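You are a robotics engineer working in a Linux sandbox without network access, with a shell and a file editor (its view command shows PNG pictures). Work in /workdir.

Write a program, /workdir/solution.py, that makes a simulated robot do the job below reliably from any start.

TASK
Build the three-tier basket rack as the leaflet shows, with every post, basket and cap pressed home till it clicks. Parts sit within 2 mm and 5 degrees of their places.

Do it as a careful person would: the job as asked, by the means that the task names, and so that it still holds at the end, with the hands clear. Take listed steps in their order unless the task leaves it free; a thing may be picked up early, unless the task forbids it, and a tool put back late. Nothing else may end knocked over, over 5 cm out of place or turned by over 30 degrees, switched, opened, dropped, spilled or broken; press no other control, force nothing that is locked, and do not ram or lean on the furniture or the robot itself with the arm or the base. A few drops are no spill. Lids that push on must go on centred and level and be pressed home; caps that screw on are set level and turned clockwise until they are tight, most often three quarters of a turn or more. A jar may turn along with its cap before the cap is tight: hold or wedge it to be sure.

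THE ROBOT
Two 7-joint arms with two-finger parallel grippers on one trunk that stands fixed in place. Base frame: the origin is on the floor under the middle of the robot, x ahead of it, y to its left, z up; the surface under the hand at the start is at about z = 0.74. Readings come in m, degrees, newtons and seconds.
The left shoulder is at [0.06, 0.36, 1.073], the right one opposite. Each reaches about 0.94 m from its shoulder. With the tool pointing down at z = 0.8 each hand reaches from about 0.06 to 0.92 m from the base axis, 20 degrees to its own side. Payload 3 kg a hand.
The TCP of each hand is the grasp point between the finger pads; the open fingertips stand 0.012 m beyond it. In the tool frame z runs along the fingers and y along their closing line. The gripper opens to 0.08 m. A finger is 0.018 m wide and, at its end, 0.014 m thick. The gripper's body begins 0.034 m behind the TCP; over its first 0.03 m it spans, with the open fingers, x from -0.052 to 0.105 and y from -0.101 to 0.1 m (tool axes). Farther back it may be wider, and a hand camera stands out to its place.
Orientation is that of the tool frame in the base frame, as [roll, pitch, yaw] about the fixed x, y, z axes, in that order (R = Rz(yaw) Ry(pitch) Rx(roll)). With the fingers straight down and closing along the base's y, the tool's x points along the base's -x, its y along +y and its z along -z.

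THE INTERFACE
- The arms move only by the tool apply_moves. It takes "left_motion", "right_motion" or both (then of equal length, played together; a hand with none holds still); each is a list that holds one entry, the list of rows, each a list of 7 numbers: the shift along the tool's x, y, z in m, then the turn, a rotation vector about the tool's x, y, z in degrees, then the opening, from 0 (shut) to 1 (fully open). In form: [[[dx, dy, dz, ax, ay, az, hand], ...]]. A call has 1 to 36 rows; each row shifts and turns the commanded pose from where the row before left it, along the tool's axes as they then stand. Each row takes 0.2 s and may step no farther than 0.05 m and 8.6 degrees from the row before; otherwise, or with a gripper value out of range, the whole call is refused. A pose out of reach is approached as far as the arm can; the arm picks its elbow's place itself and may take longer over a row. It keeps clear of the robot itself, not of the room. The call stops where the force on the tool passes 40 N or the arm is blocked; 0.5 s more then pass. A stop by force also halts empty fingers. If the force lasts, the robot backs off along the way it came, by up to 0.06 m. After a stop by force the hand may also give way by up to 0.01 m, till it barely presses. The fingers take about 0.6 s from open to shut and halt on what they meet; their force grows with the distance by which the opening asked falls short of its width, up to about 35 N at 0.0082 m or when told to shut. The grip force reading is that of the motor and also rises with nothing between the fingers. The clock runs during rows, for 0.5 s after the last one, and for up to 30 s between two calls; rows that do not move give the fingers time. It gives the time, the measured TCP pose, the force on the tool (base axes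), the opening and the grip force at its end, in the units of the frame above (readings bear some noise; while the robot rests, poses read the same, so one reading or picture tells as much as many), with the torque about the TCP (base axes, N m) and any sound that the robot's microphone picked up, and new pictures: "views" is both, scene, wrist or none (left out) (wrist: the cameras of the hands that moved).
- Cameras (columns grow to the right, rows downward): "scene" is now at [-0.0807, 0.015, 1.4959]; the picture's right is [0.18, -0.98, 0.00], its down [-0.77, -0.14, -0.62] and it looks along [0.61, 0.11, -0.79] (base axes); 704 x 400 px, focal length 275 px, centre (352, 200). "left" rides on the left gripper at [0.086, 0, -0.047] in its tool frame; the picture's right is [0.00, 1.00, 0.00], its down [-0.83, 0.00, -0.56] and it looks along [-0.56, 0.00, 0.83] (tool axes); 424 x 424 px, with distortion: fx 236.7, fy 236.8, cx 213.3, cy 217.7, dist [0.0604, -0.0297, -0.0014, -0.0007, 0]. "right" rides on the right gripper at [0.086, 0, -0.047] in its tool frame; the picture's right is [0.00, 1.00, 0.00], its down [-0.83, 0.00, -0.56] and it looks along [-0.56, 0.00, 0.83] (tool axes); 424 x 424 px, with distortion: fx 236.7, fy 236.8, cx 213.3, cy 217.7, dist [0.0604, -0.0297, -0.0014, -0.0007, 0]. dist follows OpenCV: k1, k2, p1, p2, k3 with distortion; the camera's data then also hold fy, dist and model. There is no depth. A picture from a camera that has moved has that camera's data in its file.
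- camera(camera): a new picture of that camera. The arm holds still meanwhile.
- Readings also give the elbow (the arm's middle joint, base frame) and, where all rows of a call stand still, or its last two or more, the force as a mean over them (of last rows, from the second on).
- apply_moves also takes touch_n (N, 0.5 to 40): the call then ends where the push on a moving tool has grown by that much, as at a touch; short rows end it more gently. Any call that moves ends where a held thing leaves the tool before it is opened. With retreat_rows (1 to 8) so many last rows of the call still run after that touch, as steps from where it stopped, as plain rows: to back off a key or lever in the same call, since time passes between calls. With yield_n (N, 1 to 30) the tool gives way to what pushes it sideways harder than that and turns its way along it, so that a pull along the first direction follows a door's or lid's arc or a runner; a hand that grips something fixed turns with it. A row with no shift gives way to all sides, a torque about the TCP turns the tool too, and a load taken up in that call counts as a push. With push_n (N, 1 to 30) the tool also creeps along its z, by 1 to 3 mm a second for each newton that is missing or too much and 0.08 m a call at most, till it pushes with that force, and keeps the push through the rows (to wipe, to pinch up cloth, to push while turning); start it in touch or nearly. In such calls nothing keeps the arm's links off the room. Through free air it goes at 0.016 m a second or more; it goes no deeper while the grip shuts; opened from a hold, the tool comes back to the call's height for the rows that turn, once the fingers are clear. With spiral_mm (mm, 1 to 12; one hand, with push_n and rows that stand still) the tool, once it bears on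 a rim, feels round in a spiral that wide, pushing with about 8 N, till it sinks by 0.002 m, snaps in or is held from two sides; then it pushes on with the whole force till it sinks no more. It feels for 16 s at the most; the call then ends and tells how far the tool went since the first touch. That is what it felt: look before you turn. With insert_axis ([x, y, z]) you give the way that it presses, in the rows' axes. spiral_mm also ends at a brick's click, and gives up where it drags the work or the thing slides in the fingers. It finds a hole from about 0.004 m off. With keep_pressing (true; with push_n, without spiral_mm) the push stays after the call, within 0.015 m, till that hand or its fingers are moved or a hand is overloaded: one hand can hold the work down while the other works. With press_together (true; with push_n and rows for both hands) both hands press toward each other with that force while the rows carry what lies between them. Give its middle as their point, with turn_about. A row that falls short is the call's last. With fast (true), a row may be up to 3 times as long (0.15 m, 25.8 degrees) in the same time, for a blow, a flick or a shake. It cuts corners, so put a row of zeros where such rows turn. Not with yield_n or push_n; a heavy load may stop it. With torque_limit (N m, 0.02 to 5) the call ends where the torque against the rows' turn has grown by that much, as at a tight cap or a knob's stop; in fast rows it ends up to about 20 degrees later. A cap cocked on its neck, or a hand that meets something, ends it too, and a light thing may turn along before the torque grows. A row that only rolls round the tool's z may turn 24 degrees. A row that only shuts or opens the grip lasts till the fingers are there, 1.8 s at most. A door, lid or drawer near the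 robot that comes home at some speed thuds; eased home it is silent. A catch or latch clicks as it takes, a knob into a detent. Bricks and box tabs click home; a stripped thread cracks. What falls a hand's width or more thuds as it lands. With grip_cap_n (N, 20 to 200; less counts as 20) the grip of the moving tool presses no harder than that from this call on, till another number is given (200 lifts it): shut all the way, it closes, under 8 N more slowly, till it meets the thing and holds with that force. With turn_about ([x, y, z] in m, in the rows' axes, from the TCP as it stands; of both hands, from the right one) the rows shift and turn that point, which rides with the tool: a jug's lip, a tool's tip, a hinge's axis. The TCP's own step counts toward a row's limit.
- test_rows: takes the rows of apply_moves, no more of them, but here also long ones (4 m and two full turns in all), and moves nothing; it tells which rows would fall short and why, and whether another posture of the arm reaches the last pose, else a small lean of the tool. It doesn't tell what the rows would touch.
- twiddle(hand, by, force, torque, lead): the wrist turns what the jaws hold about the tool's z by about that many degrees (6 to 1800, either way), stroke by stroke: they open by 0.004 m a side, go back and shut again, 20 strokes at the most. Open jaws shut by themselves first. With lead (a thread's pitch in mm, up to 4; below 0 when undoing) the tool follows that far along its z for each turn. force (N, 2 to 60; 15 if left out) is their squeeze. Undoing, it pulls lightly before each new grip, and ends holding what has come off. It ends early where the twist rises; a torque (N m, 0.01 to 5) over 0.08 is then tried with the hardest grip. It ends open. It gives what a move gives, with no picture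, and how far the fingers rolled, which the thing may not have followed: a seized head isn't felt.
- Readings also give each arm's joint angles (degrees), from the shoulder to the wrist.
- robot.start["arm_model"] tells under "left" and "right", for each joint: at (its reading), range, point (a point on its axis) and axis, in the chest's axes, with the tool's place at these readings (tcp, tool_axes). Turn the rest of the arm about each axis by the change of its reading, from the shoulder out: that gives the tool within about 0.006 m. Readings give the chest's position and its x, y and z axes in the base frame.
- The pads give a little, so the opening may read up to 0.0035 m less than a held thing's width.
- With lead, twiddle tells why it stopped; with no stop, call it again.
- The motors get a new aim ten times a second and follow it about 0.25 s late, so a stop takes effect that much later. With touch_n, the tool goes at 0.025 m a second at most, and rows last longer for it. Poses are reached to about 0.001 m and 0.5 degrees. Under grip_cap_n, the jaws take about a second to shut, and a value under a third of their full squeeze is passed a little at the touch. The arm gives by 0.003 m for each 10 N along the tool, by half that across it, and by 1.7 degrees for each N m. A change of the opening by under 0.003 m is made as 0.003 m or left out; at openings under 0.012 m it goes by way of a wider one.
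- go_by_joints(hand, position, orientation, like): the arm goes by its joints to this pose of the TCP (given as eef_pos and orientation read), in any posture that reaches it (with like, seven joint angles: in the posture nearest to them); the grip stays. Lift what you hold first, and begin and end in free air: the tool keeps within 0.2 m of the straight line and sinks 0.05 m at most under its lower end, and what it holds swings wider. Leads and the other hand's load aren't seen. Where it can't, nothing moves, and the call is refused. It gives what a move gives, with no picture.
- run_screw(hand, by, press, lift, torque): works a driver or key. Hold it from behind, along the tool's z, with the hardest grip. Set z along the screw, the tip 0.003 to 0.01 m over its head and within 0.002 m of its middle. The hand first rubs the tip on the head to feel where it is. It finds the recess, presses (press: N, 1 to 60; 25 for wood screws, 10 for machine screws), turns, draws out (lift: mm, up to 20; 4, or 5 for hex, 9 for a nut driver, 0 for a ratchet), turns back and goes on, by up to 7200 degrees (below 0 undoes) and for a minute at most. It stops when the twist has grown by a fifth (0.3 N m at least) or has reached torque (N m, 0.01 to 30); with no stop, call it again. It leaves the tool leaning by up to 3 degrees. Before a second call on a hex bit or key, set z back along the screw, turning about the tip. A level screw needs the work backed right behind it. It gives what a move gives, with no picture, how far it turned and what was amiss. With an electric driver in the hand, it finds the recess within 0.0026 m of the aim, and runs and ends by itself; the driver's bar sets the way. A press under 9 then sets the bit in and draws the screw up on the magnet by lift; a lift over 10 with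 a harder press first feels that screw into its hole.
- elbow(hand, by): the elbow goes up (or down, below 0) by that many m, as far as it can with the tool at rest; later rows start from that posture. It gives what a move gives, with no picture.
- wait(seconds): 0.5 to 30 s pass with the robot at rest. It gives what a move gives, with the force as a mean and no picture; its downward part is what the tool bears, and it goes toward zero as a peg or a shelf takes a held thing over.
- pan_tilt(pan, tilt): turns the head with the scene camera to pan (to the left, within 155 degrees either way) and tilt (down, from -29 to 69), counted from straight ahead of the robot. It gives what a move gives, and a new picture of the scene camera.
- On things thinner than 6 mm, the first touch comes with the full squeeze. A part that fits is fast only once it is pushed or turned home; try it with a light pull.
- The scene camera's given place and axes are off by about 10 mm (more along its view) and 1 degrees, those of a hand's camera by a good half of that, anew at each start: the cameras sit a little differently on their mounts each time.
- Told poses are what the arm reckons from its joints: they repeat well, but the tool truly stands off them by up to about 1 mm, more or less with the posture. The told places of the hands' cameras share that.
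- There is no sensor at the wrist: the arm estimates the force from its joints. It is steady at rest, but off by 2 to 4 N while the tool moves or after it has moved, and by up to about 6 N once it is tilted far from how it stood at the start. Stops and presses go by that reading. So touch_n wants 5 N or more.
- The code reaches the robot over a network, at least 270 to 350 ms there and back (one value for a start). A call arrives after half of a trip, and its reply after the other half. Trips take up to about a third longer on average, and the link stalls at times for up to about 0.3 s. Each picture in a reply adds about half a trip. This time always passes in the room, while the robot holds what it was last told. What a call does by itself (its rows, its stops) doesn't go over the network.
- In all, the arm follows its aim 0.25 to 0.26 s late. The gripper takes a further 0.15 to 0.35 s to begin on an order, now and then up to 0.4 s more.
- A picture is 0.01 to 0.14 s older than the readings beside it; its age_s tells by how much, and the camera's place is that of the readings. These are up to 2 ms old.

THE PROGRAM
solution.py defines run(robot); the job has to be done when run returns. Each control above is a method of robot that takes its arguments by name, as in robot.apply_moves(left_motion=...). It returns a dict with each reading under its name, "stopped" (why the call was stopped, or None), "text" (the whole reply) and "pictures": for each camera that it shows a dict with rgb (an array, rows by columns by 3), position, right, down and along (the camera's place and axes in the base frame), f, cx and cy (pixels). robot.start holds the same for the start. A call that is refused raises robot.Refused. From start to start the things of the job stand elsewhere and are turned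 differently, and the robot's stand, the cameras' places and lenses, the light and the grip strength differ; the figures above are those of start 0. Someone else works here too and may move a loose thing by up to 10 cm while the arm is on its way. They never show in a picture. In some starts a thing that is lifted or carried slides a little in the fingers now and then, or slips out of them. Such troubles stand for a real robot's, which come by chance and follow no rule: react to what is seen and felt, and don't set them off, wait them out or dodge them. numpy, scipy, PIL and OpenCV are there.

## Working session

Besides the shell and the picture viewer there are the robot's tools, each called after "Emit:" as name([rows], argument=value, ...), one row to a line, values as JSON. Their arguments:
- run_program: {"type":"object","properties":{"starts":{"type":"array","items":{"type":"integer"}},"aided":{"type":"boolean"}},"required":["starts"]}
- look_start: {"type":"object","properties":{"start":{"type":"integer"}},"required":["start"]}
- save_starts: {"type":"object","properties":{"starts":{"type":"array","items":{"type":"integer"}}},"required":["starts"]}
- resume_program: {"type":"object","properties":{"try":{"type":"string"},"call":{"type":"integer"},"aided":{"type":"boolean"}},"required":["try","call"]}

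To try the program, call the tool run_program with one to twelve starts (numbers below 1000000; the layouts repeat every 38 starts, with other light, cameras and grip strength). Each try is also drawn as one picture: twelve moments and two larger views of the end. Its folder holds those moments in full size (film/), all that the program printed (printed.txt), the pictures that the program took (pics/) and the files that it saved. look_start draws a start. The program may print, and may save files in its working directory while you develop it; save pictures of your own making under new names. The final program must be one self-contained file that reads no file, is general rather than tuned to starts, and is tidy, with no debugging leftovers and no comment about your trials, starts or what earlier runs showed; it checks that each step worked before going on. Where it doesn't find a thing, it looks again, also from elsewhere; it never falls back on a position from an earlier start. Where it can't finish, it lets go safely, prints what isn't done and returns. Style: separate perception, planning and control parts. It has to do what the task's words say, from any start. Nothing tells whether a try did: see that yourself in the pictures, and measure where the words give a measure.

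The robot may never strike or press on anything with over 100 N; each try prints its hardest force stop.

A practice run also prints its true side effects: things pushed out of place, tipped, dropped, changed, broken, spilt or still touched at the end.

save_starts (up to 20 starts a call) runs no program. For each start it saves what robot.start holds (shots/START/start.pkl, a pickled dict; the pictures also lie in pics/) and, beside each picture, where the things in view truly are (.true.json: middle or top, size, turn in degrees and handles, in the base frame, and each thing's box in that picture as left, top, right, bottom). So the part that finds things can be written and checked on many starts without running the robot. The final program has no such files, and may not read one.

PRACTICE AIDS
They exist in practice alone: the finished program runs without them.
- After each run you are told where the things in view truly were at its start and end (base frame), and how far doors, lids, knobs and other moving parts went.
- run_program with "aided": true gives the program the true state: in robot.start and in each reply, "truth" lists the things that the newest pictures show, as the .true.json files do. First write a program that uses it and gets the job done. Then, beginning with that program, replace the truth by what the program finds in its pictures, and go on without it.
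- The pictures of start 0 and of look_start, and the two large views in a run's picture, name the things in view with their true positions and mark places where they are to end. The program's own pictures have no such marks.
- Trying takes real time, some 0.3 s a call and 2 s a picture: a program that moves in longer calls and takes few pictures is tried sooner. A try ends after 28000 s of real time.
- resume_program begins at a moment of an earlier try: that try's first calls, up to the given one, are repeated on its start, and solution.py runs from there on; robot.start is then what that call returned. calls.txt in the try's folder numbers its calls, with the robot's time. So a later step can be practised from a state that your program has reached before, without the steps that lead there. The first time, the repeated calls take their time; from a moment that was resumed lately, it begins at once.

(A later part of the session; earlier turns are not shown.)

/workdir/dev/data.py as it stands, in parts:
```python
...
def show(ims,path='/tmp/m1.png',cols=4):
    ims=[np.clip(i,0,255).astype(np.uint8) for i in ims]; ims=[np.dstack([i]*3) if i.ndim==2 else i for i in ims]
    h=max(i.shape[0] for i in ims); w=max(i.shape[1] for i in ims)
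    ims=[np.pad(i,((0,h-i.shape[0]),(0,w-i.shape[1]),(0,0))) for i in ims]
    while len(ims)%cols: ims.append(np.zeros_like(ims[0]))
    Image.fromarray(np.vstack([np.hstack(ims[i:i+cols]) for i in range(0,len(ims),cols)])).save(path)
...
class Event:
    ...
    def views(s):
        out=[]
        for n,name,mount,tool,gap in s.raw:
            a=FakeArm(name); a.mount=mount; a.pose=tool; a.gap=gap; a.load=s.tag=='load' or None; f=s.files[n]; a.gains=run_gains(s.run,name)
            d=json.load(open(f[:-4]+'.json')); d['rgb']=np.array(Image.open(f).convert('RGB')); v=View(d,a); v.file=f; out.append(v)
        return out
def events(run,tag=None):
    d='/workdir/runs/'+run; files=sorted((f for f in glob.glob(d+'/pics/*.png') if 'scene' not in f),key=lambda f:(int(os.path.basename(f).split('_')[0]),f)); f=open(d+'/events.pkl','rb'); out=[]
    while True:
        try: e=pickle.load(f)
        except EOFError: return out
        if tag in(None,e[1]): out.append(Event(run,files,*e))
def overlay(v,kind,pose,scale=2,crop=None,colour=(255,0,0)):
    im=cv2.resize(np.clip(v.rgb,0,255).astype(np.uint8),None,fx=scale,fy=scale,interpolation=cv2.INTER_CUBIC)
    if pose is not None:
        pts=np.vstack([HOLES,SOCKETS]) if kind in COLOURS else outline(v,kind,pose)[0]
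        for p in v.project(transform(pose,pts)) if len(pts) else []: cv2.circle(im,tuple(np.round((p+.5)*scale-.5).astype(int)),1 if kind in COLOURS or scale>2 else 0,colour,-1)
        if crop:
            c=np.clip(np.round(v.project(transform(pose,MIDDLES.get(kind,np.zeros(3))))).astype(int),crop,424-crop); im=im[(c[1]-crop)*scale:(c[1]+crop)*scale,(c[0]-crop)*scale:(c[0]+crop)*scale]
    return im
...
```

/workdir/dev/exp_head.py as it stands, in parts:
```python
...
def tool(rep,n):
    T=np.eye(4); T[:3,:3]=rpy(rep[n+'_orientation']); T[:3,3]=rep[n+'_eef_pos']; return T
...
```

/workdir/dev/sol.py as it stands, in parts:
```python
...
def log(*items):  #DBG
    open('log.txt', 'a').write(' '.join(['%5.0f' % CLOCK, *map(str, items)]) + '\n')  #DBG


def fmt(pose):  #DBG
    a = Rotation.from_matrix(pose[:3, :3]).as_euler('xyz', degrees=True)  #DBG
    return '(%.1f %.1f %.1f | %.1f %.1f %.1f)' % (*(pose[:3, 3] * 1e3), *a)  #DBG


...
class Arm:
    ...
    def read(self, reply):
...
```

```bash
cd /workdir; for d in runs/04[1468]_* runs/051_*; do awk -v d=$d '/fit divider/{f=1} f&&/poke/{print d, $0} /tab /{f=0}' $d/log.txt; done | awk '{z=$6; print}' | cut -c1-150 | awk '{gsub(/\(/,"",$4); if ($6>3) print}' | head -60
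```

```text
runs/041_start220 1135 poke 0.4 0.8 4.9 | 0.0 -0.2 0.0) [-0.5, -1.1, 1.9]
runs/044_start240 866 poke 1.2 0.3 34.4 | 0.1 -0.4 -0.3) [-0.4, -1.3, -1.2]
runs/051_start383 1296 poke 0.7 0.7 34.1 | -0.0 -0.4 -0.1) [-2.1, -0.1, 0.9]
runs/051_start384 1142 poke 1.1 0.8 34.8 | 0.3 -0.2 -0.2) [0.5, 1.5, 2.4]
runs/051_start384 1159 poke -0.1 0.7 34.5 | -0.0 -0.2 0.0) [-0.2, 1.3, 1.5]
runs/051_start384 1177 poke 1.1 0.7 34.7 | 0.3 -0.3 -0.5) [-1.0, 0.7, 3.4]
runs/051_start384 1194 poke 0.2 0.2 34.1 | 0.2 0.3 0.1) [0.1, 1.9, 1.8]
runs/051_start384 1211 poke 0.1 -0.2 34.6 | 0.1 -0.2 0.1) [0.4, 1.3, 1.7]
runs/051_start384 1229 poke 1.3 0.2 34.8 | 0.0 -0.4 0.2) [0.5, 1.4, 1.1]
runs/051_start386 1051 poke -0.1 0.7 34.9 | -0.2 -0.1 -0.4) [1.3, 1.1, 1.1]
runs/051_start388 1084 poke -1.5 0.7 34.7 | 0.2 0.4 0.0) [-1.0, -1.6, 2.3]
runs/051_start400 1212 poke 0.1 -0.0 6.0 | -0.1 -0.1 -0.2) [0.9, 0.5, 1.5]
```

```bash
cd /workdir/dev; cat > /tmp/a.py <<'EOF'
from data import *
run='051_start384'
ev=[e for e in events(run) if e.tag in('rack','load') and 1130<e.clock<1420]
ims=[]
for e in ev:
    print(e.clock,e.tag,e.result is not None and fmt(e.result))
L=[e for e in ev if e.tag=='load']; R=[e for e in ev if e.tag=='rack']
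for l,r in list(zip(L,R))[:1]+list(zip(L,R))[4:5]+list(zip(L,R))[6:7]:
    v=l.views[0]
    im=overlay(v,'divider',v.tool@l.result,scale=3)
    im2=overlay(v,'yellow',r.result,scale=3)
    im=np.where((im2==(255,0,0)).all(-1)[...,None],(0,0,255),im)
    ims.append(im[300:1272,200:1100])
show(ims[:2],cols=2)
EOF
cp /tmp/a.py a_tmp.py; ./py -W ignore a_tmp.py; for r in 044_start240 051_start383 051_start386 051_start388; do grep -A14 "fit divider" ../runs/$r/log.txt | grep -B4 -A6 "poke.* 34\.[0-9] |" | cut -c1-160; echo; done
```

```text
1135.8 load (0.3 -0.9 40.2 | 179.3 0.0 -180.0)
1135.8 rack (358.7 -43.2 927.0 | 0.0 0.0 89.4)
1153.2 load (0.3 -0.7 40.2 | 178.9 0.0 179.9)
1153.2 rack (358.8 -43.2 927.0 | 0.0 0.0 89.3)
1170.6 load (0.3 -0.6 40.2 | 178.7 0.0 179.8)
1170.6 rack (358.8 -43.0 927.2 | 0.0 0.0 89.3)
1187.9 load (0.3 -0.9 40.2 | 178.6 0.0 179.7)
1187.9 rack (358.8 -43.1 927.0 | 0.0 0.0 89.3)
1205.2 load (0.3 -0.8 40.2 | 178.5 0.0 179.7)
1205.2 rack (358.9 -43.0 927.1 | 0.0 0.0 89.3)
1222.6 load (0.3 -0.8 40.2 | 178.4 0.0 179.6)
1222.6 rack (358.7 -43.1 927.3 | 0.0 0.0 89.3)
1398.8 load (0.5 0.0 39.4 | -180.0 0.2 0.2)
1398.8 rack (359.7 -43.8 927.0 | 0.0 0.0 88.8)
1418.0 load (0.5 -0.1 39.4 | 179.9 0.2 0.4)
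  844    held 0.75 (-0.1 1.8 39.7 | -179.2 -0.1 179.8) -> (-0.1 2.2 39.7 | -179.0 -0.1 179.5)
  844    in slot (0.1 2.7 0.1 | -0.0 0.2 0.2)
  860    held 0.71 (-0.1 2.2 39.7 | -179.0 -0.1 179.5) -> (-0.1 2.1 39.7 | -179.0 -0.1 179.5)
  860    rack (634.6 53.6 927.7 | 0.0 0.0 -89.0)
  866    poke (1.2 0.3 34.4 | 0.1 -0.4 -0.3) [-0.4, -1.3, -1.2]
  877    held 0.94 (-0.1 2.1 39.7 | -179.0 -0.1 179.5) -> (-0.0 -0.3 39.7 | -178.7 -0.1 179.3)
  877    rack (635.9 52.8 927.6 | 0.0 0.0 -88.4)
  896    poke (-0.7 -0.8 -0.2 | 0.1 0.1 0.1) [0.3, 0.0, 1.1]
  896    held 0.85 (-0.0 -0.3 39.7 | -178.7 -0.1 179.3) -> (-0.1 -0.0 39.7 | -178.5 -0.1 179.3)
  896    in slot (-0.0 0.1 -0.2 | 0.3 0.1 0.6)
  908    tab -0.6

 1283 fit divider right
 1290    held 0.86 (-0.2 0.0 40.0 | -180.0 0.0 180.0) -> (-0.3 -1.9 40.0 | 179.2 0.0 -179.4)
 1290    rack (616.2 94.8 926.9 | 0.0 0.0 -89.7)
 1296    poke (0.7 0.7 34.1 | -0.0 -0.4 -0.1) [-2.1, -0.1, 0.9]
 1308    held 0.77 (-0.3 -1.9 40.0 | 179.2 0.0 -179.4) -> (-0.2 -1.6 40.0 | 178.7 0.0 -179.2)
 1308    rack (616.1 95.0 927.1 | 0.0 0.0 -89.7)
 1328    poke (0.2 1.0 -0.2 | -0.4 0.2 0.1) [0.0, -0.3, -0.8]
 1328    held 0.63 (-0.2 -1.6 40.0 | 178.7 0.0 -179.2) -> (-0.2 -1.9 40.0 | 178.2 0.0 -179.2)
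 1328    in slot (-3.4 -1.7 -0.1 | -1.0 0.2 -0.6)
 1340    tab 0.2

 1036    grip divider 0.002 [-0.8, 0.7, 1.2]
 1038 fit divider right
 1044    held 0.91 (-0.2 0.0 39.6 | -180.0 -0.1 -180.0) -> (-0.2 0.4 39.6 | -179.4 -0.1 179.9)
 1044    rack (637.2 -40.5 927.4 | 0.0 0.0 88.6)
 1051    poke (-0.1 0.7 34.9 | -0.2 -0.1 -0.4) [1.3, 1.1, 1.1]
 1062    held 0.91 (-0.2 0.4 39.6 | -179.4 -0.1 179.9) -> (-0.2 0.7 39.6 | -179.0 -0.1 179.8)
 1062    rack (637.2 -40.6 927.5 | 0.0 0.0 88.6)
 1082    poke (0.9 -0.5 0.1 | -0.1 -0.1 -0.2) [0.6, 0.0, 0.6]
 1082    held 0.75 (-0.2 0.7 39.6 | -179.0 -0.1 179.8) -> (-0.2 0.5 39.6 | -178.6 -0.1 179.9)
 1082    in slot (0.5 0.4 0.1 | 0.3 -0.2 -179.3)
 1094    tab -0.4

 1068    grip divider 0.002 [1.3, -0.8, 1.6]
 1070 fit divider left
 1077    held 0.92 (-0.8 -0.0 39.9 | -180.0 -0.2 -0.0) -> (-0.8 1.2 39.9 | 179.4 -0.2 -0.5)
 1077    rack (639.1 -63.0 926.8 | 0.0 0.0 -89.7)
 1084    poke (-1.5 0.7 34.7 | 0.2 0.4 0.0) [-1.0, -1.6, 2.3]
 1095    held 0.92 (-0.8 1.2 39.9 | 179.4 -0.2 -0.5) -> (-0.8 1.3 39.9 | 179.2 -0.2 -0.7)
 1095    rack (638.6 -63.0 927.0 | 0.0 0.0 -90.0)
 1116    poke (-0.6 -0.5 -0.2 | -0.4 0.1 -0.2) [1.1, -2.4, 2.2]
 1116    held 0.68 (-0.8 1.3 39.9 | 179.2 -0.2 -0.7) -> (-0.8 1.3 39.9 | 178.8 -0.2 -0.6)
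 1116    in slot (-1.4 0.6 -0.2 | -0.8 0.1 179.7)
 1128    tab -0.3
```

View /tmp/m1.png

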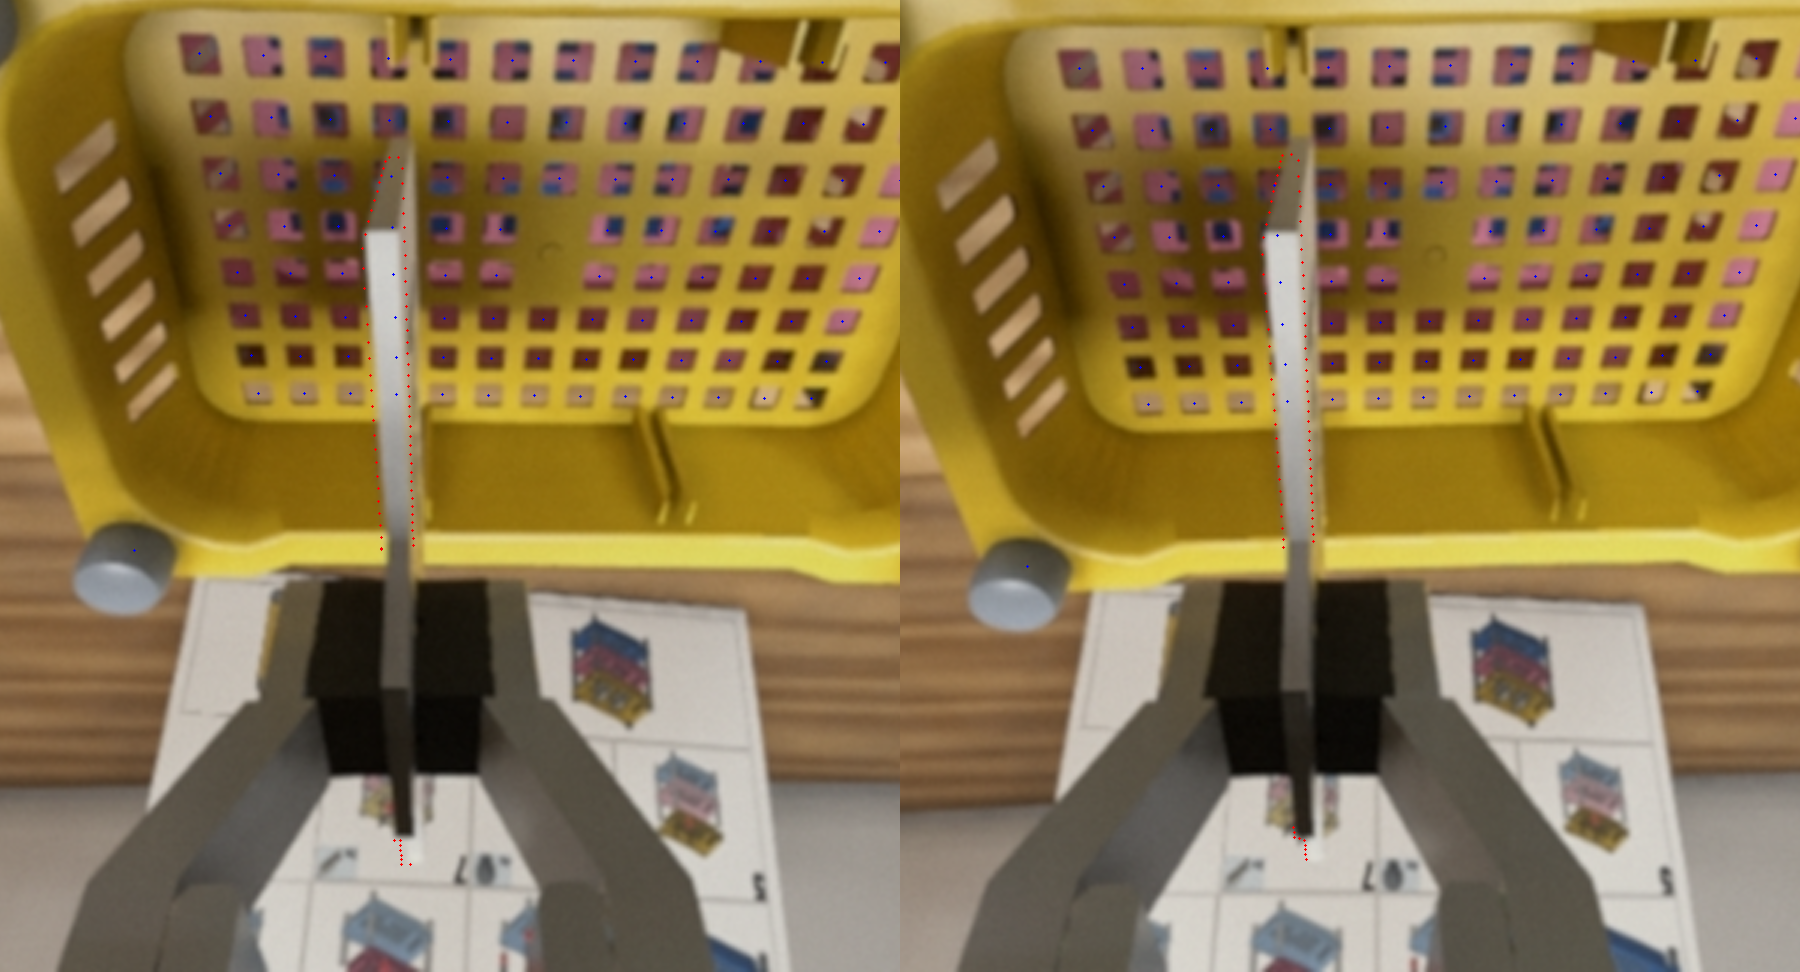

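```bash
cd /workdir/dev; cat src/12_parts.py; sed -n 1,60p src/04_shapes.py; sed -n 630,675p src/22_plans.py
```

```text
# ======================================================================================
# Perception: posts, caps and dividers from close by
# ======================================================================================

def outline(view, kind, pose, lowest=-1.0):
    """Visible points of a part's silhouette in its own frame, and their normals in the picture.

    Points below the height `lowest` on the part are left out, as a holder may hide them.
    """
    hulls = []
    for body in BODIES[kind]:
        pixels = view.project(transform(pose, body))
        order = cv2.convexHull(pixels.astype(np.float32), returnPoints=False).ravel()
        sides = np.roll(pixels[order], -1, 0) - pixels[order]
        hulls.append((body[order], pixels[order], sides, unit(sides[:, ::-1] * [1, -1] + 1e-9)))
    anchors, normals = [], []
    for number, (corners, pixels, sides, outward) in enumerate(hulls):
        along = np.r_[0, np.cumsum(np.linalg.norm(sides, axis=1))]
        places = np.interp(np.linspace(0, along[-1], int(np.clip(along[-1] / 2, 8, 150)), endpoint=False),
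                           along, np.arange(len(along)))
        side, part = places.astype(int), (places % 1)[:, None]
        points = corners[side] * (1 - part) + np.roll(corners, -1, 0)[side] * part
        beside = view.project(transform(pose, points)) + 1.5 * outward[side]
        _, others, _, walls = hulls[1 - number]
        free = ((beside[:, None] - others) * walls).sum(2).max(1) > 0
        free &= (points[:, 2] >= lowest) & (sample_pixels(view.clear, beside) > 0.99)
        anchors.append(points[free])
        normals.append(outward[side][free])
    return np.vstack(anchors), np.vstack(normals)


def contrast(views, kind, pose, shifts=((0, 0, 0),), lowest=-1.0, depths=None):
    """How much greyer the silhouette is inside than outside, for each shift of the part."""
    scores, depths = [], depths or ((0.8, 1.6) if kind == 'divider' else (1.5, 3.0))
    for view in views:
        anchors, normals = outline(view, kind, pose, lowest)
        if len(anchors) > 10:
            pixels = view.project(transform(pose, anchors) + np.asarray(shifts)[:, None])
            scores.append(np.mean([sample_pixels(view.grey, pixels - depth * normals)
                                   - sample_pixels(view.grey, pixels + (depth + 0.5) * normals)
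                                   for depth in depths], axis=(0, 2)))
    return np.mean(scores, 0) if scores else np.zeros(len(shifts))


def best_shift(views, kind, pose, reach, step, lowest=-1.0):
    """The level shift of the pose that suits the pictures best, as (contrast, pose)."""
    shifts = plane_grid((-reach, -reach), (reach, reach), step).reshape(-1, 3)
    scores = contrast(views, kind, pose, shifts, lowest)
    return scores.max(), shifted(pose, shifts[scores.argmax()])


def change_across(view, pixels, step):
    """How much the colour differs between a step before and a step beyond each pixel."""
    change = sample_pixels(view.colour, pixels + step) - sample_pixels(view.colour, pixels - step)
    return np.linalg.norm(change, axis=-1)


def end_of_grey(view, pixels, normals):
    """How surely grey ends at these pixels: the sign of a part that rests on wood."""
    inside, outside = (sample_pixels(view.grey, pixels + step * normals) for step in (-2, 2))
    return np.maximum(inside - outside, 0)


def end_of_smooth(view, pixels, normals):
    """How surely a smooth area ends at these pixels: the sign of a part against any background."""
    inside = change_across(view, pixels - 3.2 * normals, 0.7 * normals)
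    return ramp(change_across(view, pixels, normals) - 1.5 * inside, 0, 0.12)


def nearest_edges(view, pixels, normals, reach, sign):
    """Along each normal, the pixel of the sharpest edge that shows the sign, and how sure it is."""
    steps = np.arange(-reach, reach + 0.1, 0.5)
    lines = pixels[:, None] + steps[:, None] * normals[:, None]
    shown = sign(view, lines, normals[:, None])
    strength = (change_across(view, lines, 0.5 * normals[:, None]) * shown).astype(float) ** 4 + 1e-20
    peak = strength.argmax(1)
    strength *= np.abs(np.arange(len(steps)) - peak[:, None]) <= 3
    offsets = strength @ steps / strength.sum(1)
    return pixels + offsets[:, None] * normals, ramp(shown[np.arange(len(peak)), peak], 0.1, 0.5)


def fit_outline(views, kind, prior, doubts, start=None, hinge=None, lowest=-1.0, reaches=(4, 3, 2),
                sign=end_of_grey):
    """Draws a part's silhouette onto the edges in the pictures.

    `doubts` are the prior's standard deviations: three shifts, and three turns in degrees, in the
    frame `hinge` (the part's middle if left out). Returns the pose and the share of it that fits.
    """
    hinge = prior @ frame(MIDDLES[kind]) if hinge is None else hinge
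    scale = np.r_[doubts[:3], np.radians(doubts[3:])]

    def place(values):
        return hinge @ frame(*np.split(values[:6] * scale, 2)) @ inverse(hinge) @ prior

    offset = inverse(hinge) @ (prior if start is None else start) @ inverse(prior) @ hinge
    values = np.r_[np.r_[offset[:3, 3], Rotation.from_matrix(offset[:3, :3]).as_rotvec()] / scale, 0]
    for reach in reaches:
        pose, matches = place(values), []
        for view in views:
            anchors, normals = outline(view, kind, pose, lowest)
            if len(anchors) > 10:
                edges, sure = nearest_edges(view, view.project(transform(pose, anchors)), normals, reach, sign)
                matches.append((view, anchors, normals, edges, sure))
        if not matches:
            return pose, 0.0

        def misses(values):
            return np.concatenate([((view.project(transform(place(values), anchors)) - edges)
                                    * normals).sum(1) + 0.5 * values[6]
                                   for view, anchors, normals, edges, _ in matches])

        sure = np.concatenate([match[4] for match in matches])
        miss = misses(values)
        slopes = np.column_stack([misses(values + 0.01 * step) - miss for step in np.eye(7)]) / 0.01
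        change = np.zeros(7)
        for _ in range(6):
            weighted = slopes.T * (0.7 * sure / (1 + ((miss + slopes @ change) / (0.25 * reach)) ** 2))
            change = -np.linalg.solve(weighted @ slopes + np.eye(7), weighted @ miss + values)
        values = values + change
    return place(values), float(np.mean((np.abs(misses(values)) < 1.0) * (sure > 0.3)))


def sight_post(views, guess):
    """The exact pose of a post that stands near the guess, or None."""
    starts = [best_shift(views, 'post', guess, reach, 0.001, lowest=0.025) for reach in (0.003, 0.016)]
    for sign, enough in ((end_of_grey, 0.55), (end_of_smooth, 0.44)):
        fits = [fit_outline(views, 'post', start, (0.003, 0.003, 0.0003, 0.7, 0.7, 0.01), lowest=0.025, sign=sign)
                for score, start in starts if score > 0.25]
        pose, share = max(fits, key=lambda fit: fit[1], default=(None, 0.0))
        if share > enough:
            return pose
    return None


def sight_divider(views, guess):
    """The exact pose of a divider that stands near the guess, or None."""
    _, pose = max((best_shift(views, 'divider', guess @ frame(rotvec=np.radians(turn) * UP),
                              0.012, 0.0015, lowest=0.018) for turn in range(-6, 7, 3)),
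                  key=first)
    pose, share = fit_outline(views, 'divider', pose, (0.003, 0.003, 0.0005, 2, 0.5, 3), lowest=0.018)
    return pose if share > 0.32 else None


def resting_axes():
    """The directions that the axis of a cap at rest can have."""
    tilts, turns = np.radians([69, 90, 134]), np.radians(np.arange(0, 360, 20))
    return [UP, -UP] + [np.array([np.sin(t) * np.cos(a), np.sin(t) * np.sin(a), np.cos(t)])
                        for t in tilts for a in turns]


def centred(kind, middle, axis):
    return axis_frame(middle, axis) @ frame(-MIDDLES[kind])


def end_for_end(kind, pose):
    return pose @ frame(2 * MIDDLES[kind], (np.pi, 0, 0))


def fit_cap(views, spot, surfaces_at):
    """The best fit of a cap that rests on one of the surfaces near the spot: (quality, pose)."""
    level, tilted = [], []
    for surface in surfaces_at(spot, 0.02):
        upright = frame(np.r_[spot[:2], surface])
        middle = transform(best_shift(views, 'cap', upright, 0.018, 0.0015)[1], MIDDLES['cap'])
        for shape, axis in [('cap in ring', UP), ('cap top', UP)] + [('cap', axis) for axis in resting_axes()]:
            choice = (*best_shift(views, shape, centred(shape, middle, axis), 0.004, 0.001), shape, surface)
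            (level if abs(axis[2]) > 0.99 else tilted).append(choice)
    fits = []
    for _, pose, shape, surface in level + sorted(tilted, key=lambda choice: -choice[0])[:5]:
        turn = 1.5 if abs(pose[2, 2]) > 0.99 else 5
        pose, share = fit_outline(views, shape, pose, (0.001, 0.001, 0.001, turn, turn, 0.01), reaches=(3, 2))
        likelihood = 0.13 * (tilt_of(pose) < 15) - 0.3 * (shape == 'cap top') \
            - 0.3 * (surface not in surfaces_at(transform(pose, MIDDLES['cap']), 0.007))
        fits.append((share + contrast(views, shape, pose)[0] + likelihood, pose))
    log('   cap fits', [(round(float(q), 2), round(tilt_of(p)), round(float(p[2, 3]), 4)) for q, p in fits])  #DBG
    global FITS; FITS = fits  #DBG
    return max(fits, key=first)


def fallen_poses(kind, spot):
    """The ways in which a dropped post or divider can come to rest with its middle over a spot."""
    if kind == 'post':
        tilts, turns, half_thickness = (90, 78, 102, 65, 115), range(0, 180, 6), POST_RADIUS
    else:
        tilts, turns, half_thickness = (90, 60, 30, 6), range(0, 360, 6), 0.001
    lying = [level_frame(spot + half_thickness * UP, turn) @ frame(rotvec=(np.radians(tilt), 0, 0))
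             for tilt in tilts for turn in turns]
    return [shifted(pose @ frame(-MIDDLES[kind]), abs(pose[2, 2]) * MIDDLES[kind]) for pose in lying] + \
        [frame(spot)] * (kind == 'post')


def fit_fallen(views, kind, spot, surfaces):
    """The best fit of a dropped post or divider that covers the spot: (quality, pose)."""
    choices = []
    extent = POINTS[kind] if kind == 'post' else block((-0.058, -0.012, 0), (0.058, 0.012, DIVIDER_HEIGHT), 0.006)
    for surface in surfaces:
        for pose in fallen_poses(kind, np.r_[spot[:2], surface]):
            shifts = 0.006 * np.unique(np.round((spot - transform(pose, extent)) * [1, 1, 0] / 0.006), axis=0)
            scores = contrast(views, kind, pose, shifts, depths=(6,))
            choices.append((scores.max(), shifted(pose, shifts[scores.argmax()])))
    starts = [pose for _, pose in sorted(choices, key=lambda choice: -choice[0])[:4]]
    if kind == 'post':
        starts += [end_for_end('post', pose) for pose in starts if tilt_of(pose) > 45]
    doubts = (0.004, 0.004, 0.004, 5, 5, 0.01 if kind == 'post' else 5)
    fits = [fit_outline(views, kind, pose, doubts, reaches=(8, 5, 3, 2, 2)) for pose in starts]
    fits = [(share + contrast(views, kind, pose)[0], pose) for pose, share in fits]
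    log('   fallen fits', kind, [(round(float(q), 2), round(tilt_of(p)), round(np.degrees(np.arctan2(p[1, 2], p[0, 2])))) for q, p in fits])  #DBG
    quality, pose = max(fits, key=first)
    standing = tilt_of(pose) < 10
    return quality, at_height(pose, min(surfaces, key=lambda z: abs(z - pose[2, 3]))) if standing else pose


def follow(view, kind, pose):
    """The pose of a resting part after a small shift, or None if it is no longer there."""
    doubts, fits = (0.001, 0.001, 0.0004, 1, 1, 0.01), []
    for shape, enough in [(kind, 0.4)] + [('cap top', 0.7)] * bool(kind == 'cap' and tilt_of(pose) < 15):
        start = best_shift([view], shape, pose, 0.006, 0.001)[1]
        fits.append((enough, *fit_outline([view], shape, start, doubts, reaches=(3, 2))))
    fits.append((0.55, *fit_outline([view], kind, pose, doubts, reaches=(5, 3, 2), sign=end_of_smooth)))
    log('   follow', [(round(share, 2), (found[:3, 3] - pose[:3, 3]).round(4)) for _, found, share in fits])  #DBG
    surplus, found = max(((share - enough, found) for enough, found, share in fits), key=first)
    return found if surplus > 0 else None


def move_grid(**reaches):
    """All moves (three shifts, three turns in degrees) within (reach, step) on the named axes."""
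    ranges = [reaches.get(axis, (0, 1)) for axis in ('x', 'y', 'z', 'roll', 'pitch', 'yaw')]
    return np.array(list(itertools.product(*(np.arange(-reach, reach + step / 2, step) for reach, step in ranges))))


def best_move(view, kind, pose, hinge, moves, doubts):
    """Of small moves in the frame `hinge`, the pose with the clearest outline."""
    anchors, normals = outline(view, kind, pose)
    if len(anchors) < 10:
        return pose
    turns = Rotation.from_rotvec(moves[:, 3:], degrees=True).as_matrix()
    points = transform(inverse(hinge) @ pose, anchors) @ turns.transpose(0, 2, 1) + moves[:, None, :3]
    pixels = view.project(transform(hinge, points))
    telling = (pixels * normals).sum(2).std(0) + 1e-6
    clearness = end_of_smooth(view, pixels, normals) @ telling / telling.sum()
    best = moves[np.argmax(clearness - 0.015 * np.log1p(((moves / doubts) ** 2).sum(1)))]
    return hinge @ frame(best[:3], np.radians(best[3:])) @ inverse(hinge) @ pose


def follow_divider(view, pose):
    """The pose of a divider that is seen edge on, after a small shift across it, or None."""
    doubts = np.array([0.0001, 0.001, 0.0001, 0.3, 0.05, 1])
    start = best_move(view, 'divider', pose, pose @ frame(MIDDLES['divider']),
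                      move_grid(y=(0.006, 0.0005), yaw=(3, 0.5)), doubts)
    pose, share = fit_outline([view], 'divider', start, doubts, lowest=0.018, reaches=(2, 2), sign=end_of_smooth)
    log('   follow', round(share, 2), fmt(pose))  #DBG
    return pose if share > 0.5 else None


def post_slide(view, held):
    """How far a post that hangs in the fingers has slid down, by the dark bore in its top."""
    shifts = move_grid(y=(0.004, 0.0005), z=(0.013, 0.0005))[:, :3] + 0.007 * UP
    bore = transform(held, rings([(0.0072, POST_LENGTH + 0.0007)], 32))
    pixels = view.project(transform(view.tool, bore + shifts[:, None]))
    outward = unit(pixels - pixels.mean(1, keepdims=True))
    light = np.log(view.light + 10)
    edge = sample_pixels(light, pixels + 1.2 * outward) - sample_pixels(light, pixels - 2 * outward)
    scores = np.clip(edge, -0.3, 0.3).mean(1)
    return shifts[scores.argmax(), 2] if scores.max() > 0.17 else 0.0


def cap_slide(view, held, hinge):
    """How far a cap has slid toward the fingertips, by its outline."""
    moves = move_grid(x=(0.003, 0.001), y=(0.004, 0.0005), z=(0.006, 0.001)) + [0, 0, 0.004, 0, 0, 0]
    pose = best_move(view, 'cap', view.tool @ held, hinge, moves, np.array([0.0005, 0.002, 0.002, 1, 1, 1]))
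    return (inverse(view.tool) @ pose - held)[2, 3]


def fit_held(view, kind, held):
    """A post's, cap's or divider's pose in the tool frame near the expected one, and how much of its outline is seen.

    One picture hardly shows how deep the part hangs, so that is kept unless it has clearly slid.
    """
    hinge = view.tool @ frame((0, 0, 0.003))
    if kind == 'divider':
        doubts = np.array([0.0001, 0.0012, 0.0001, 0.5, 0.05, 0.4])
        searches = [move_grid(y=(0.003, 0.0004), roll=(1.5, 0.3)), move_grid(y=(0.001, 0.00025), yaw=(1.5, 0.3))]
    else:
        slide = cap_slide(view, held, hinge) if kind == 'cap' else post_slide(view, held) * (held[2, 2] < -0.9)
        log('   slide', round(slide * 1e3, 1))  #DBG
        held = shifted(held, slide * UP) if slide > 0.0027 else held
        doubts = np.array([0.001, 0.0012, 0.0001, 0.5, 0.8, 0.01])
        across = move_grid(y=(0.0048, 0.0004), roll=(1.5, 0.3))
        searches = [across, move_grid(x=(0.005, 0.0005), pitch=(10, 0.5)), across]
    expected = pose = view.tool @ held
    for moves in searches:
        pose = best_move(view, kind, pose, hinge, moves, doubts)
    prior = pose if difference(expected, pose)[0] > 0.004 else expected
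    pose, share = fit_outline([view], kind, prior, doubts, pose, hinge, reaches=(2, 2, 1.5), sign=end_of_smooth)
    log('   held', round(share, 2), fmt(held), '->', fmt(inverse(view.tool) @ pose))  #DBG
    return inverse(view.tool) @ pose, share


# ======================================================================================
# Geometry: shapes, and what is known about the table
# ======================================================================================

def box(low, high):
    return np.array(list(itertools.product(*zip(low, high))), float)


def rings(profile, count=24):
    angles = np.arange(count) * 2 * np.pi / count
    return np.array([(r * np.cos(a), r * np.sin(a), z) for r, z in profile for a in angles])


def plate(*edges):
    """A thin upright plate through the given (half width, height) edges."""
    return np.array([(x * half, y, z) for half, z in edges for x in (1, -1) for y in (0.001, -0.001)])


BASKET_CORNERS = np.pad(box(-BASKET_HALF, BASKET_HALF), ((0, 0), (0, 1)))
BASKET_HULL = np.vstack([box((-0.116, -0.068, 0.026), (0.116, 0.068, SOCKET_HEIGHT)),
                         box((-0.110, -0.074, 0.026), (0.110, 0.074, SOCKET_HEIGHT)),
                         box((*-FLOOR_HALF, -0.001), (*FLOOR_HALF, 0.0))])

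# The two convex pieces of each part. Of a cap in the shade, only the top may stand out.
BODIES = {'post': [rings(POST_PROFILE[:2]), rings(POST_PROFILE[2:])],
          'cap': [rings(CAP_PROFILE[:2]), rings(CAP_PROFILE[2:])],
          'cap in ring': [rings([(0.0105, 0), (0.0105, 0.006)]), rings(CAP_PROFILE[2:])],
          'cap top': [rings(CAP_PROFILE[3:]), rings(CAP_PROFILE[4:])],
          'divider': [plate((0.0525, 0), (0.058, DIVIDER_SHOULDER)),
                      plate((0.022, DIVIDER_SHOULDER), (0.016, DIVIDER_HEIGHT))]}
MIDDLES = {kind: np.vstack(bodies)[:, 2].max() / 2 * UP for kind, bodies in BODIES.items()}



def ready_to_fit(world, load):
    """Whether it is a held part's turn, and it hangs upright under the hand."""
    return load.kind == world.next_kind() and tilt_of(load.pose) > (135 if load.kind in COLOURS else 160)


def between_the_pads(load):
    """A gripped part's pose in the tool frame, once the flat pads have lined it up."""
    if load.kind in COLOURS:
        return load.pose
    if load.kind == 'divider':
        across = load.pose[:3, np.abs(load.pose[1, :3]).argmax()]
        pose = frame(rotvec=np.cross(across, (0, np.sign(across[1]), 0))) @ load.pose
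        return shifted(pose, -transform(pose, DIVIDER_SHOULDER / 2 * UP) * [0, 1, 0])
    axis = load.pose[:3, 2]
    lined_up = unit(axis * [1, abs(axis[1]) > 0.8, 1])
    return centred(load.kind, (load.middle + (load.middle @ axis) * (lined_up - axis)) * [1, 0, 1], lined_up)


def refit(world, load, place, tool):
    """The tool pose nearest to the given one at which the load is home."""
    seat = world.seat(load.kind, place)
    turn = yaw_of(inverse(seat) @ tool @ load.pose)
    if load.kind == 'divider':
        turn -= wrap(turn, 180)
    return seat @ level_frame((0, 0, 0), turn) @ inverse(load.pose)


def likeliest_offset(misses):
    """Where to feel for a socket next, from where it was seen, after these offsets have missed it."""
    grid = plane_grid((-0.006, -0.006), (0.006, 0.006), 0.0002)
    belief = (1 + (np.linalg.norm(grid, axis=2) / 0.0018) ** 2) ** -3
    for miss in misses:
        belief *= 0.05 + ramp(np.linalg.norm(grid[..., :2] - miss, axis=2), 0.0005, 0.001)
    return grid.reshape(-1, 3)[blur(belief, 2.5).argmax()]


def off_slot(world, slot, pose):
    """How far to the side of its slots the worse end of a divider is."""
    ends = transform(inverse(world.seat('divider', slot)) @ pose, [(0.055, 0, 0.025), (-0.055, 0, 0.025)])
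    return np.abs(ends[:, 1]).max()


def plan_pressing(world, arms):
    """The first arm that can press on the top basket's floor, and its tool pose at the touch."""
    point = transform(world.rack, (FLOOR_HALF_THICKNESS + FINGERTIP) * UP)
```

```bash
cd /workdir; python3 - <<'EOF'
import glob,re
rows=[]
for d in sorted(glob.glob('runs/04[1468]_*')+glob.glob('runs/051_*')):
    L=open(d+'/log.txt').read().split('\n'); i=0
    for i,l in enumerate(L):
        if 'fit divider' in l:
            held=poke=ins=held2=None
            for m in L[i+1:i+14]:
                n=lambda s:[float(x) for x in re.findall(r'-?\d+\.\d+',s)]
                if ' held ' in m and held is None: held=n(m)
                elif ' poke ' in m and poke is None: poke=n(m)
                elif ' held ' in m and held2 is None: held2=n(m)
                elif 'in slot' in m and ins is None: ins=n(m); break
            if held and poke and len(held)==13:
                r=(held[10]%360)-180
                rows.append((d[5:],l.split()[-1],held[0],held[8],round(r,1),round((held[12]+90)%180-90,1),poke[1],poke[2],ins and ins[1]))
rows.sort(key=lambda r:abs(r[3]))
for r in rows: print(r)
EOF
```

```text
('041_start221', 'right', 0.99, -0.0, 0.4, 0.1, -0.1, -0.1, 0.0)
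('044_start248', 'left', 0.93, -0.0, -0.4, 0.0, 0.4, 0.1, -0.3)
('046_start279', 'right', 0.99, -0.0, 0.2, -0.3, -0.1, 0.1, -0.2)
('046_start287', 'left', 0.89, 0.0, -0.5, -0.1, 0.5, 0.2, -0.3)
('046_start300', 'right', 0.9, -0.0, -0.4, 0.1, -0.0, -0.1, 0.5)
('048_start356', 'left', 0.94, 0.0, 0.1, -0.2, 1.1, 0.1, 0.4)
('051_start384', 'left', 0.95, 0.0, 0.0, 0.2, 1.2, -0.1, -0.1)
('051_start395', 'left', 0.72, -0.0, -0.4, 0.3, 0.2, -0.4, -1.5)
('041_start196', 'right', 0.95, -0.1, 1.1, -0.7, -0.4, -0.3, 0.3)
('046_start292', 'left', 0.87, 0.1, 0.6, 0.0, -0.8, 0.2, 0.1)
('048_start344', 'left', 0.91, 0.1, 0.4, 0.6, -0.2, 0.0, -0.3)
('048_start353', 'right', 0.95, 0.1, -0.5, -0.1, 0.2, 0.3, -0.3)
('048_start353', 'left', 0.93, -0.1, 0.2, -0.2, 0.1, -0.0, -0.2)
('051_start397', 'left', 0.95, -0.1, 0.3, 0.2, 0.4, -0.2, 0.1)
('051_start405', 'right', 0.92, 0.1, 0.5, 0.0, -0.6, -0.2, 0.6)
('041_start204', 'left', 0.96, 0.2, 0.7, 0.2, -1.1, 0.1, 1.1)
('041_start219', 'left', 0.96, -0.2, -0.4, 0.1, 0.6, 0.4, 0.3)
('046_start279', 'left', 0.91, -0.2, 0.2, -0.1, -0.6, -0.4, 0.5)
('046_start288', 'left', 0.97, 0.2, 0.4, 0.2, -0.2, -0.4, -0.2)
('046_start294', 'left', 0.93, -0.2, -0.4, -0.4, -0.1, 0.3, -0.2)
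('048_start347', 'left', 0.99, 0.2, 0.5, 0.0, -1.1, 0.2, -0.6)
('048_start358', 'left', 0.98, -0.2, 0.3, 0.3, 0.1, 0.2, -0.2)
('051_start386', 'left', 0.96, 0.2, 0.1, -0.2, -0.5, 0.4, -0.3)
('041_start197', 'right', 0.9, -0.3, 0.3, 0.0, -0.7, 0.1, 0.3)
('044_start231', 'left', 0.96, 0.3, -0.4, -0.2, 0.0, -0.5, 0.1)
('046_start288', 'right', 0.91, 0.3, -0.4, 0.2, 0.2, -0.2, 0.2)
('048_start342', 'right', 1.0, 0.3, 0.0, 0.1, -0.2, -0.1, 0.6)
('048_start344', 'right', 0.94, -0.3, -0.5, 0.1, 0.1, -0.1, 0.8)
('048_start346', 'left', 0.88, 0.3, -0.3, -0.4, -0.1, 0.0, -0.5)
('048_start351', 'right', 0.86, -0.3, -0.2, 0.0, 0.4, 0.2, 0.2)
('048_start356', 'right', 0.99, 0.3, -0.2, 0.2, -0.1, -0.0, 0.2)
('051_start381', 'right', 0.92, 0.3, -0.2, 0.0, 0.2, 0.0, 0.5)
('051_start390', 'left', 0.92, -0.3, 0.5, 0.2, 0.4, -0.3, -0.6)
('051_start392', 'right', 0.97, 0.3, -0.3, 0.0, 0.4, -0.5, -0.4)
('051_start400', 'left', 0.82, 0.3, -0.2, -0.1, -0.0, 6.0, -0.8)
('041_start196', 'left', 1.0, -0.4, 0.4, 0.0, -0.1, 0.0, -0.3)
('041_start201', 'right', 0.93, -0.4, 0.7, -0.3, 0.1, 0.0, -0.2)
('041_start220', 'left', 0.79, 0.4, 1.0, 0.1, -0.7, 0.1, -0.6)
('044_start229', 'left', 0.97, -0.4, -0.7, 0.1, 0.2, -0.4, -0.5)
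('044_start233', 'right', 1.0, 0.4, -0.5, 0.2, 0.1, 0.2, -0.3)
('044_start240', 'left', 0.88, -0.4, 0.1, -0.2, 0.1, -0.1, 0.9)
('046_start287', 'right', 0.96, -0.4, 0.8, -0.3, -0.7, -0.1, 0.8)
('046_start294', 'right', 0.96, -0.4, 0.5, -0.2, -0.5, -0.0, 0.7)
('051_start386', 'right', 0.91, 0.4, 0.6, -0.1, 0.7, 34.9, 0.4)
('051_start398', 'right', 0.97, 0.4, 0.0, 0.0, 0.1, 0.2, 0.3)
('041_start197', 'left', 0.96, 0.5, 0.1, -0.4, -0.0, 0.2, -0.9)
('041_start206', 'left', 0.89, 0.5, -1.1, -0.4, 0.7, 0.1, -0.4)
('041_start221', 'left', 0.97, 0.5, -0.1, -0.1, 0.6, -0.5, 0.8)
('044_start246', 'right', 0.91, 0.5, 0.6, -0.3, -0.2, 0.4, -0.5)
('051_start392', 'left', 0.93, -0.5, 0.3, 0.4, 0.5, -0.1, 0.4)
('051_start395', 'right', 0.94, 0.5, 0.1, -0.1, -0.5, -0.1, 0.6)
('041_start213', 'left', 0.86, 0.6, -0.4, -0.1, 0.5, -0.3, 0.4)
('041_start215', 'left', 1.0, 0.6, 0.0, -0.4, -0.5, 0.1, -0.7)
('044_start230', 'left', 0.96, -0.6, -0.4, 0.1, 0.0, -0.1, -0.4)
('044_start230', 'right', 0.96, 0.6, 0.5, -0.1, -0.6, 0.3, 0.5)
('044_start237', 'right', 0.94, 0.6, -0.4, 0.1, -0.2, -0.1, 0.1)
('044_start238', 'left', 1.0, -0.6, 0.6, 0.1, 0.1, -0.2, -0.1)
('046_start293', 'left', 0.96, -0.6, -0.4, -0.1, 0.4, 0.1, 0.6)
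('046_start302', 'right', 0.75, -0.6, 0.6, -0.1, -0.1, 0.1, 0.8)
('046_start303', 'right', 0.94, 0.6, 0.4, 0.0, -0.1, 0.1, 0.0)
('048_start346', 'right', 0.84, -0.6, -0.5, 0.4, 0.9, -0.0, 0.8)
('051_start400', 'right', 0.95, -0.6, -0.6, 0.1, 0.5, -0.1, 0.2)
('051_start405', 'left', 0.97, 0.6, -0.6, 0.0, 0.3, -0.0, 0.4)
('041_start190', 'left', 0.93, -0.7, -0.5, -0.3, 0.4, -0.1, 0.2)
('041_start190', 'right', 0.83, -0.7, -0.4, 0.3, 0.2, 0.2, 0.3)
('044_start233', 'left', 0.99, -0.7, -0.4, -0.1, -0.5, 0.0, -0.3)
('048_start349', 'right', 0.92, 0.7, -0.6, 0.3, 0.7, -0.0, 0.2)
('048_start349', 'left', 0.86, 0.7, -0.4, -0.3, 0.8, -0.0, -0.5)
('048_start372', 'right', 0.72, -0.7, -0.4, 0.3, 1.9, 0.1, 0.5)
('041_start194', 'left', 0.88, -0.8, 0.9, 0.1, -0.1, -0.6, 0.1)
('046_start285', 'left', 0.97, 0.8, -0.1, 0.1, -0.3, -0.3, 0.1)
('046_start285', 'right', 0.78, 0.8, -0.2, 0.0, -0.3, -0.4, -0.1)
('046_start293', 'right', 0.86, -0.8, 1.0, -0.2, -0.7, -0.4, -0.3)
('046_start302', 'left', 0.92, 0.8, 0.7, 0.2, -0.8, 0.1, -0.5)
('051_start383', 'left', 0.93, -0.8, 0.1, 0.5, 0.6, 0.2, -1.0)
('051_start388', 'right', 0.89, -0.8, 0.6, -0.2, -0.3, -0.3, -0.5)
('051_start397', 'right', 0.96, 0.8, 0.5, -0.4, -0.9, -0.1, -0.4)
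('041_start204', 'right', 0.92, 0.9, 1.2, 0.1, -0.9, -0.1, -0.5)
('044_start238', 'right', 0.92, 0.9, -0.4, 0.6, 0.7, 0.3, -0.6)
('046_start298', 'left', 0.95, 0.9, -0.4, 0.1, -0.5, -0.3, -0.5)
('048_start372', 'left', 0.88, -0.9, -0.3, -0.3, -0.1, 0.0, 0.7)
('051_start381', 'left', 0.96, 0.9, -0.3, -0.1, -0.3, 0.3, -0.6)
('051_start384', 'right', 0.73, -0.9, -0.7, 0.0, 0.8, 34.8, None)
('044_start229', 'right', 0.88, 1.0, -0.4, -0.1, 0.1, 0.2, 0.0)
('044_start236', 'left', 0.91, 1.0, 0.4, 0.2, 0.0, -0.1, -0.5)
('044_start237', 'left', 0.96, -1.0, -0.1, 0.1, 0.6, -0.3, -0.2)
('046_start290', 'right', 0.96, 1.0, 0.1, 0.3, 1.3, -0.3, -1.2)
('048_start347', 'right', 0.84, 1.0, 0.4, -0.1, -0.7, -0.1, -0.0)
('041_start219', 'right', 0.89, 1.1, 0.2, -0.2, -0.4, -0.0, -0.4)
('041_start220', 'right', 0.91, 1.1, -0.2, 0.1, 0.8, 4.9, 0.4)
('044_start248', 'right', 1.0, 1.1, 0.1, -0.1, 0.4, 0.1, 0.3)
('046_start290', 'left', 0.99, 1.1, 0.2, -0.1, 0.2, 0.0, -0.6)
('048_start342', 'left', 0.99, 1.1, 0.1, 0.2, 0.2, 0.5, 0.3)
('051_start398', 'left', 0.94, 1.1, 0.5, 0.2, 0.3, 0.1, 0.2)
('041_start201', 'left', 0.97, -1.2, -0.1, -0.2, 0.1, -0.4, 0.4)
('041_start206', 'right', 0.89, 1.2, 1.1, -0.1, -0.3, -0.1, -1.2)
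('051_start388', 'left', 0.92, 1.2, -0.6, -0.5, 0.7, 34.7, 0.6)
('044_start243', 'left', 0.97, 1.3, -0.1, -0.1, 0.8, -0.1, -0.6)
('046_start292', 'right', 0.91, -1.3, 0.6, -0.4, 0.1, 0.0, 0.1)
('046_start303', 'left', 0.69, 1.3, 0.2, -0.1, -0.2, -0.1, -1.1)
('048_start375', 'left', 0.85, 1.3, 0.6, 0.1, 0.3, 0.3, -0.6)
('041_start194', 'right', 0.68, 1.4, 0.0, 0.1, 0.9, -0.2, -0.7)
('041_start215', 'right', 0.95, -1.4, 0.9, 0.2, -0.5, 0.0, -0.2)
('044_start246', 'left', 0.96, -1.4, 0.7, 0.3, -0.4, 0.2, 0.0)
('046_start300', 'left', 0.93, 1.4, -0.2, -0.4, 0.3, 0.1, -0.4)
('048_start375', 'right', 0.98, 1.4, -0.2, 0.4, 0.6, 0.4, -0.2)
('051_start390', 'right', 0.9, 1.4, -0.5, 0.3, 0.7, -0.1, 0.2)
('044_start231', 'right', 0.86, -1.5, 0.8, -0.3, -0.2, 0.0, -0.8)
('041_start213', 'right', 0.75, 1.6, 1.6, -0.1, -0.5, -0.3, -0.8)
('044_start243', 'right', 0.83, -1.7, -0.4, 0.4, -0.0, -0.1, 0.8)
('044_start240', 'right', 0.75, 1.8, 0.8, -0.2, -0.9, 0.1, 2.7)
('044_start236', 'right', 0.98, 1.9, 0.6, 0.0, -0.4, 0.0, -0.2)
('051_start383', 'right', 0.86, -1.9, -0.8, 0.6, 0.7, 34.1, -1.7)
('048_start351', 'left', 0.79, -2.3, 0.4, 0.0, -0.5, 0.1, 0.9)
('048_start358', 'right', 0.86, 2.3, 0.3, 0.0, -0.7, -0.2, -0.7)
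('046_start298', 'right', 0.88, 3.2, 0.7, -0.1, -0.7, -0.1, -1.5)
```

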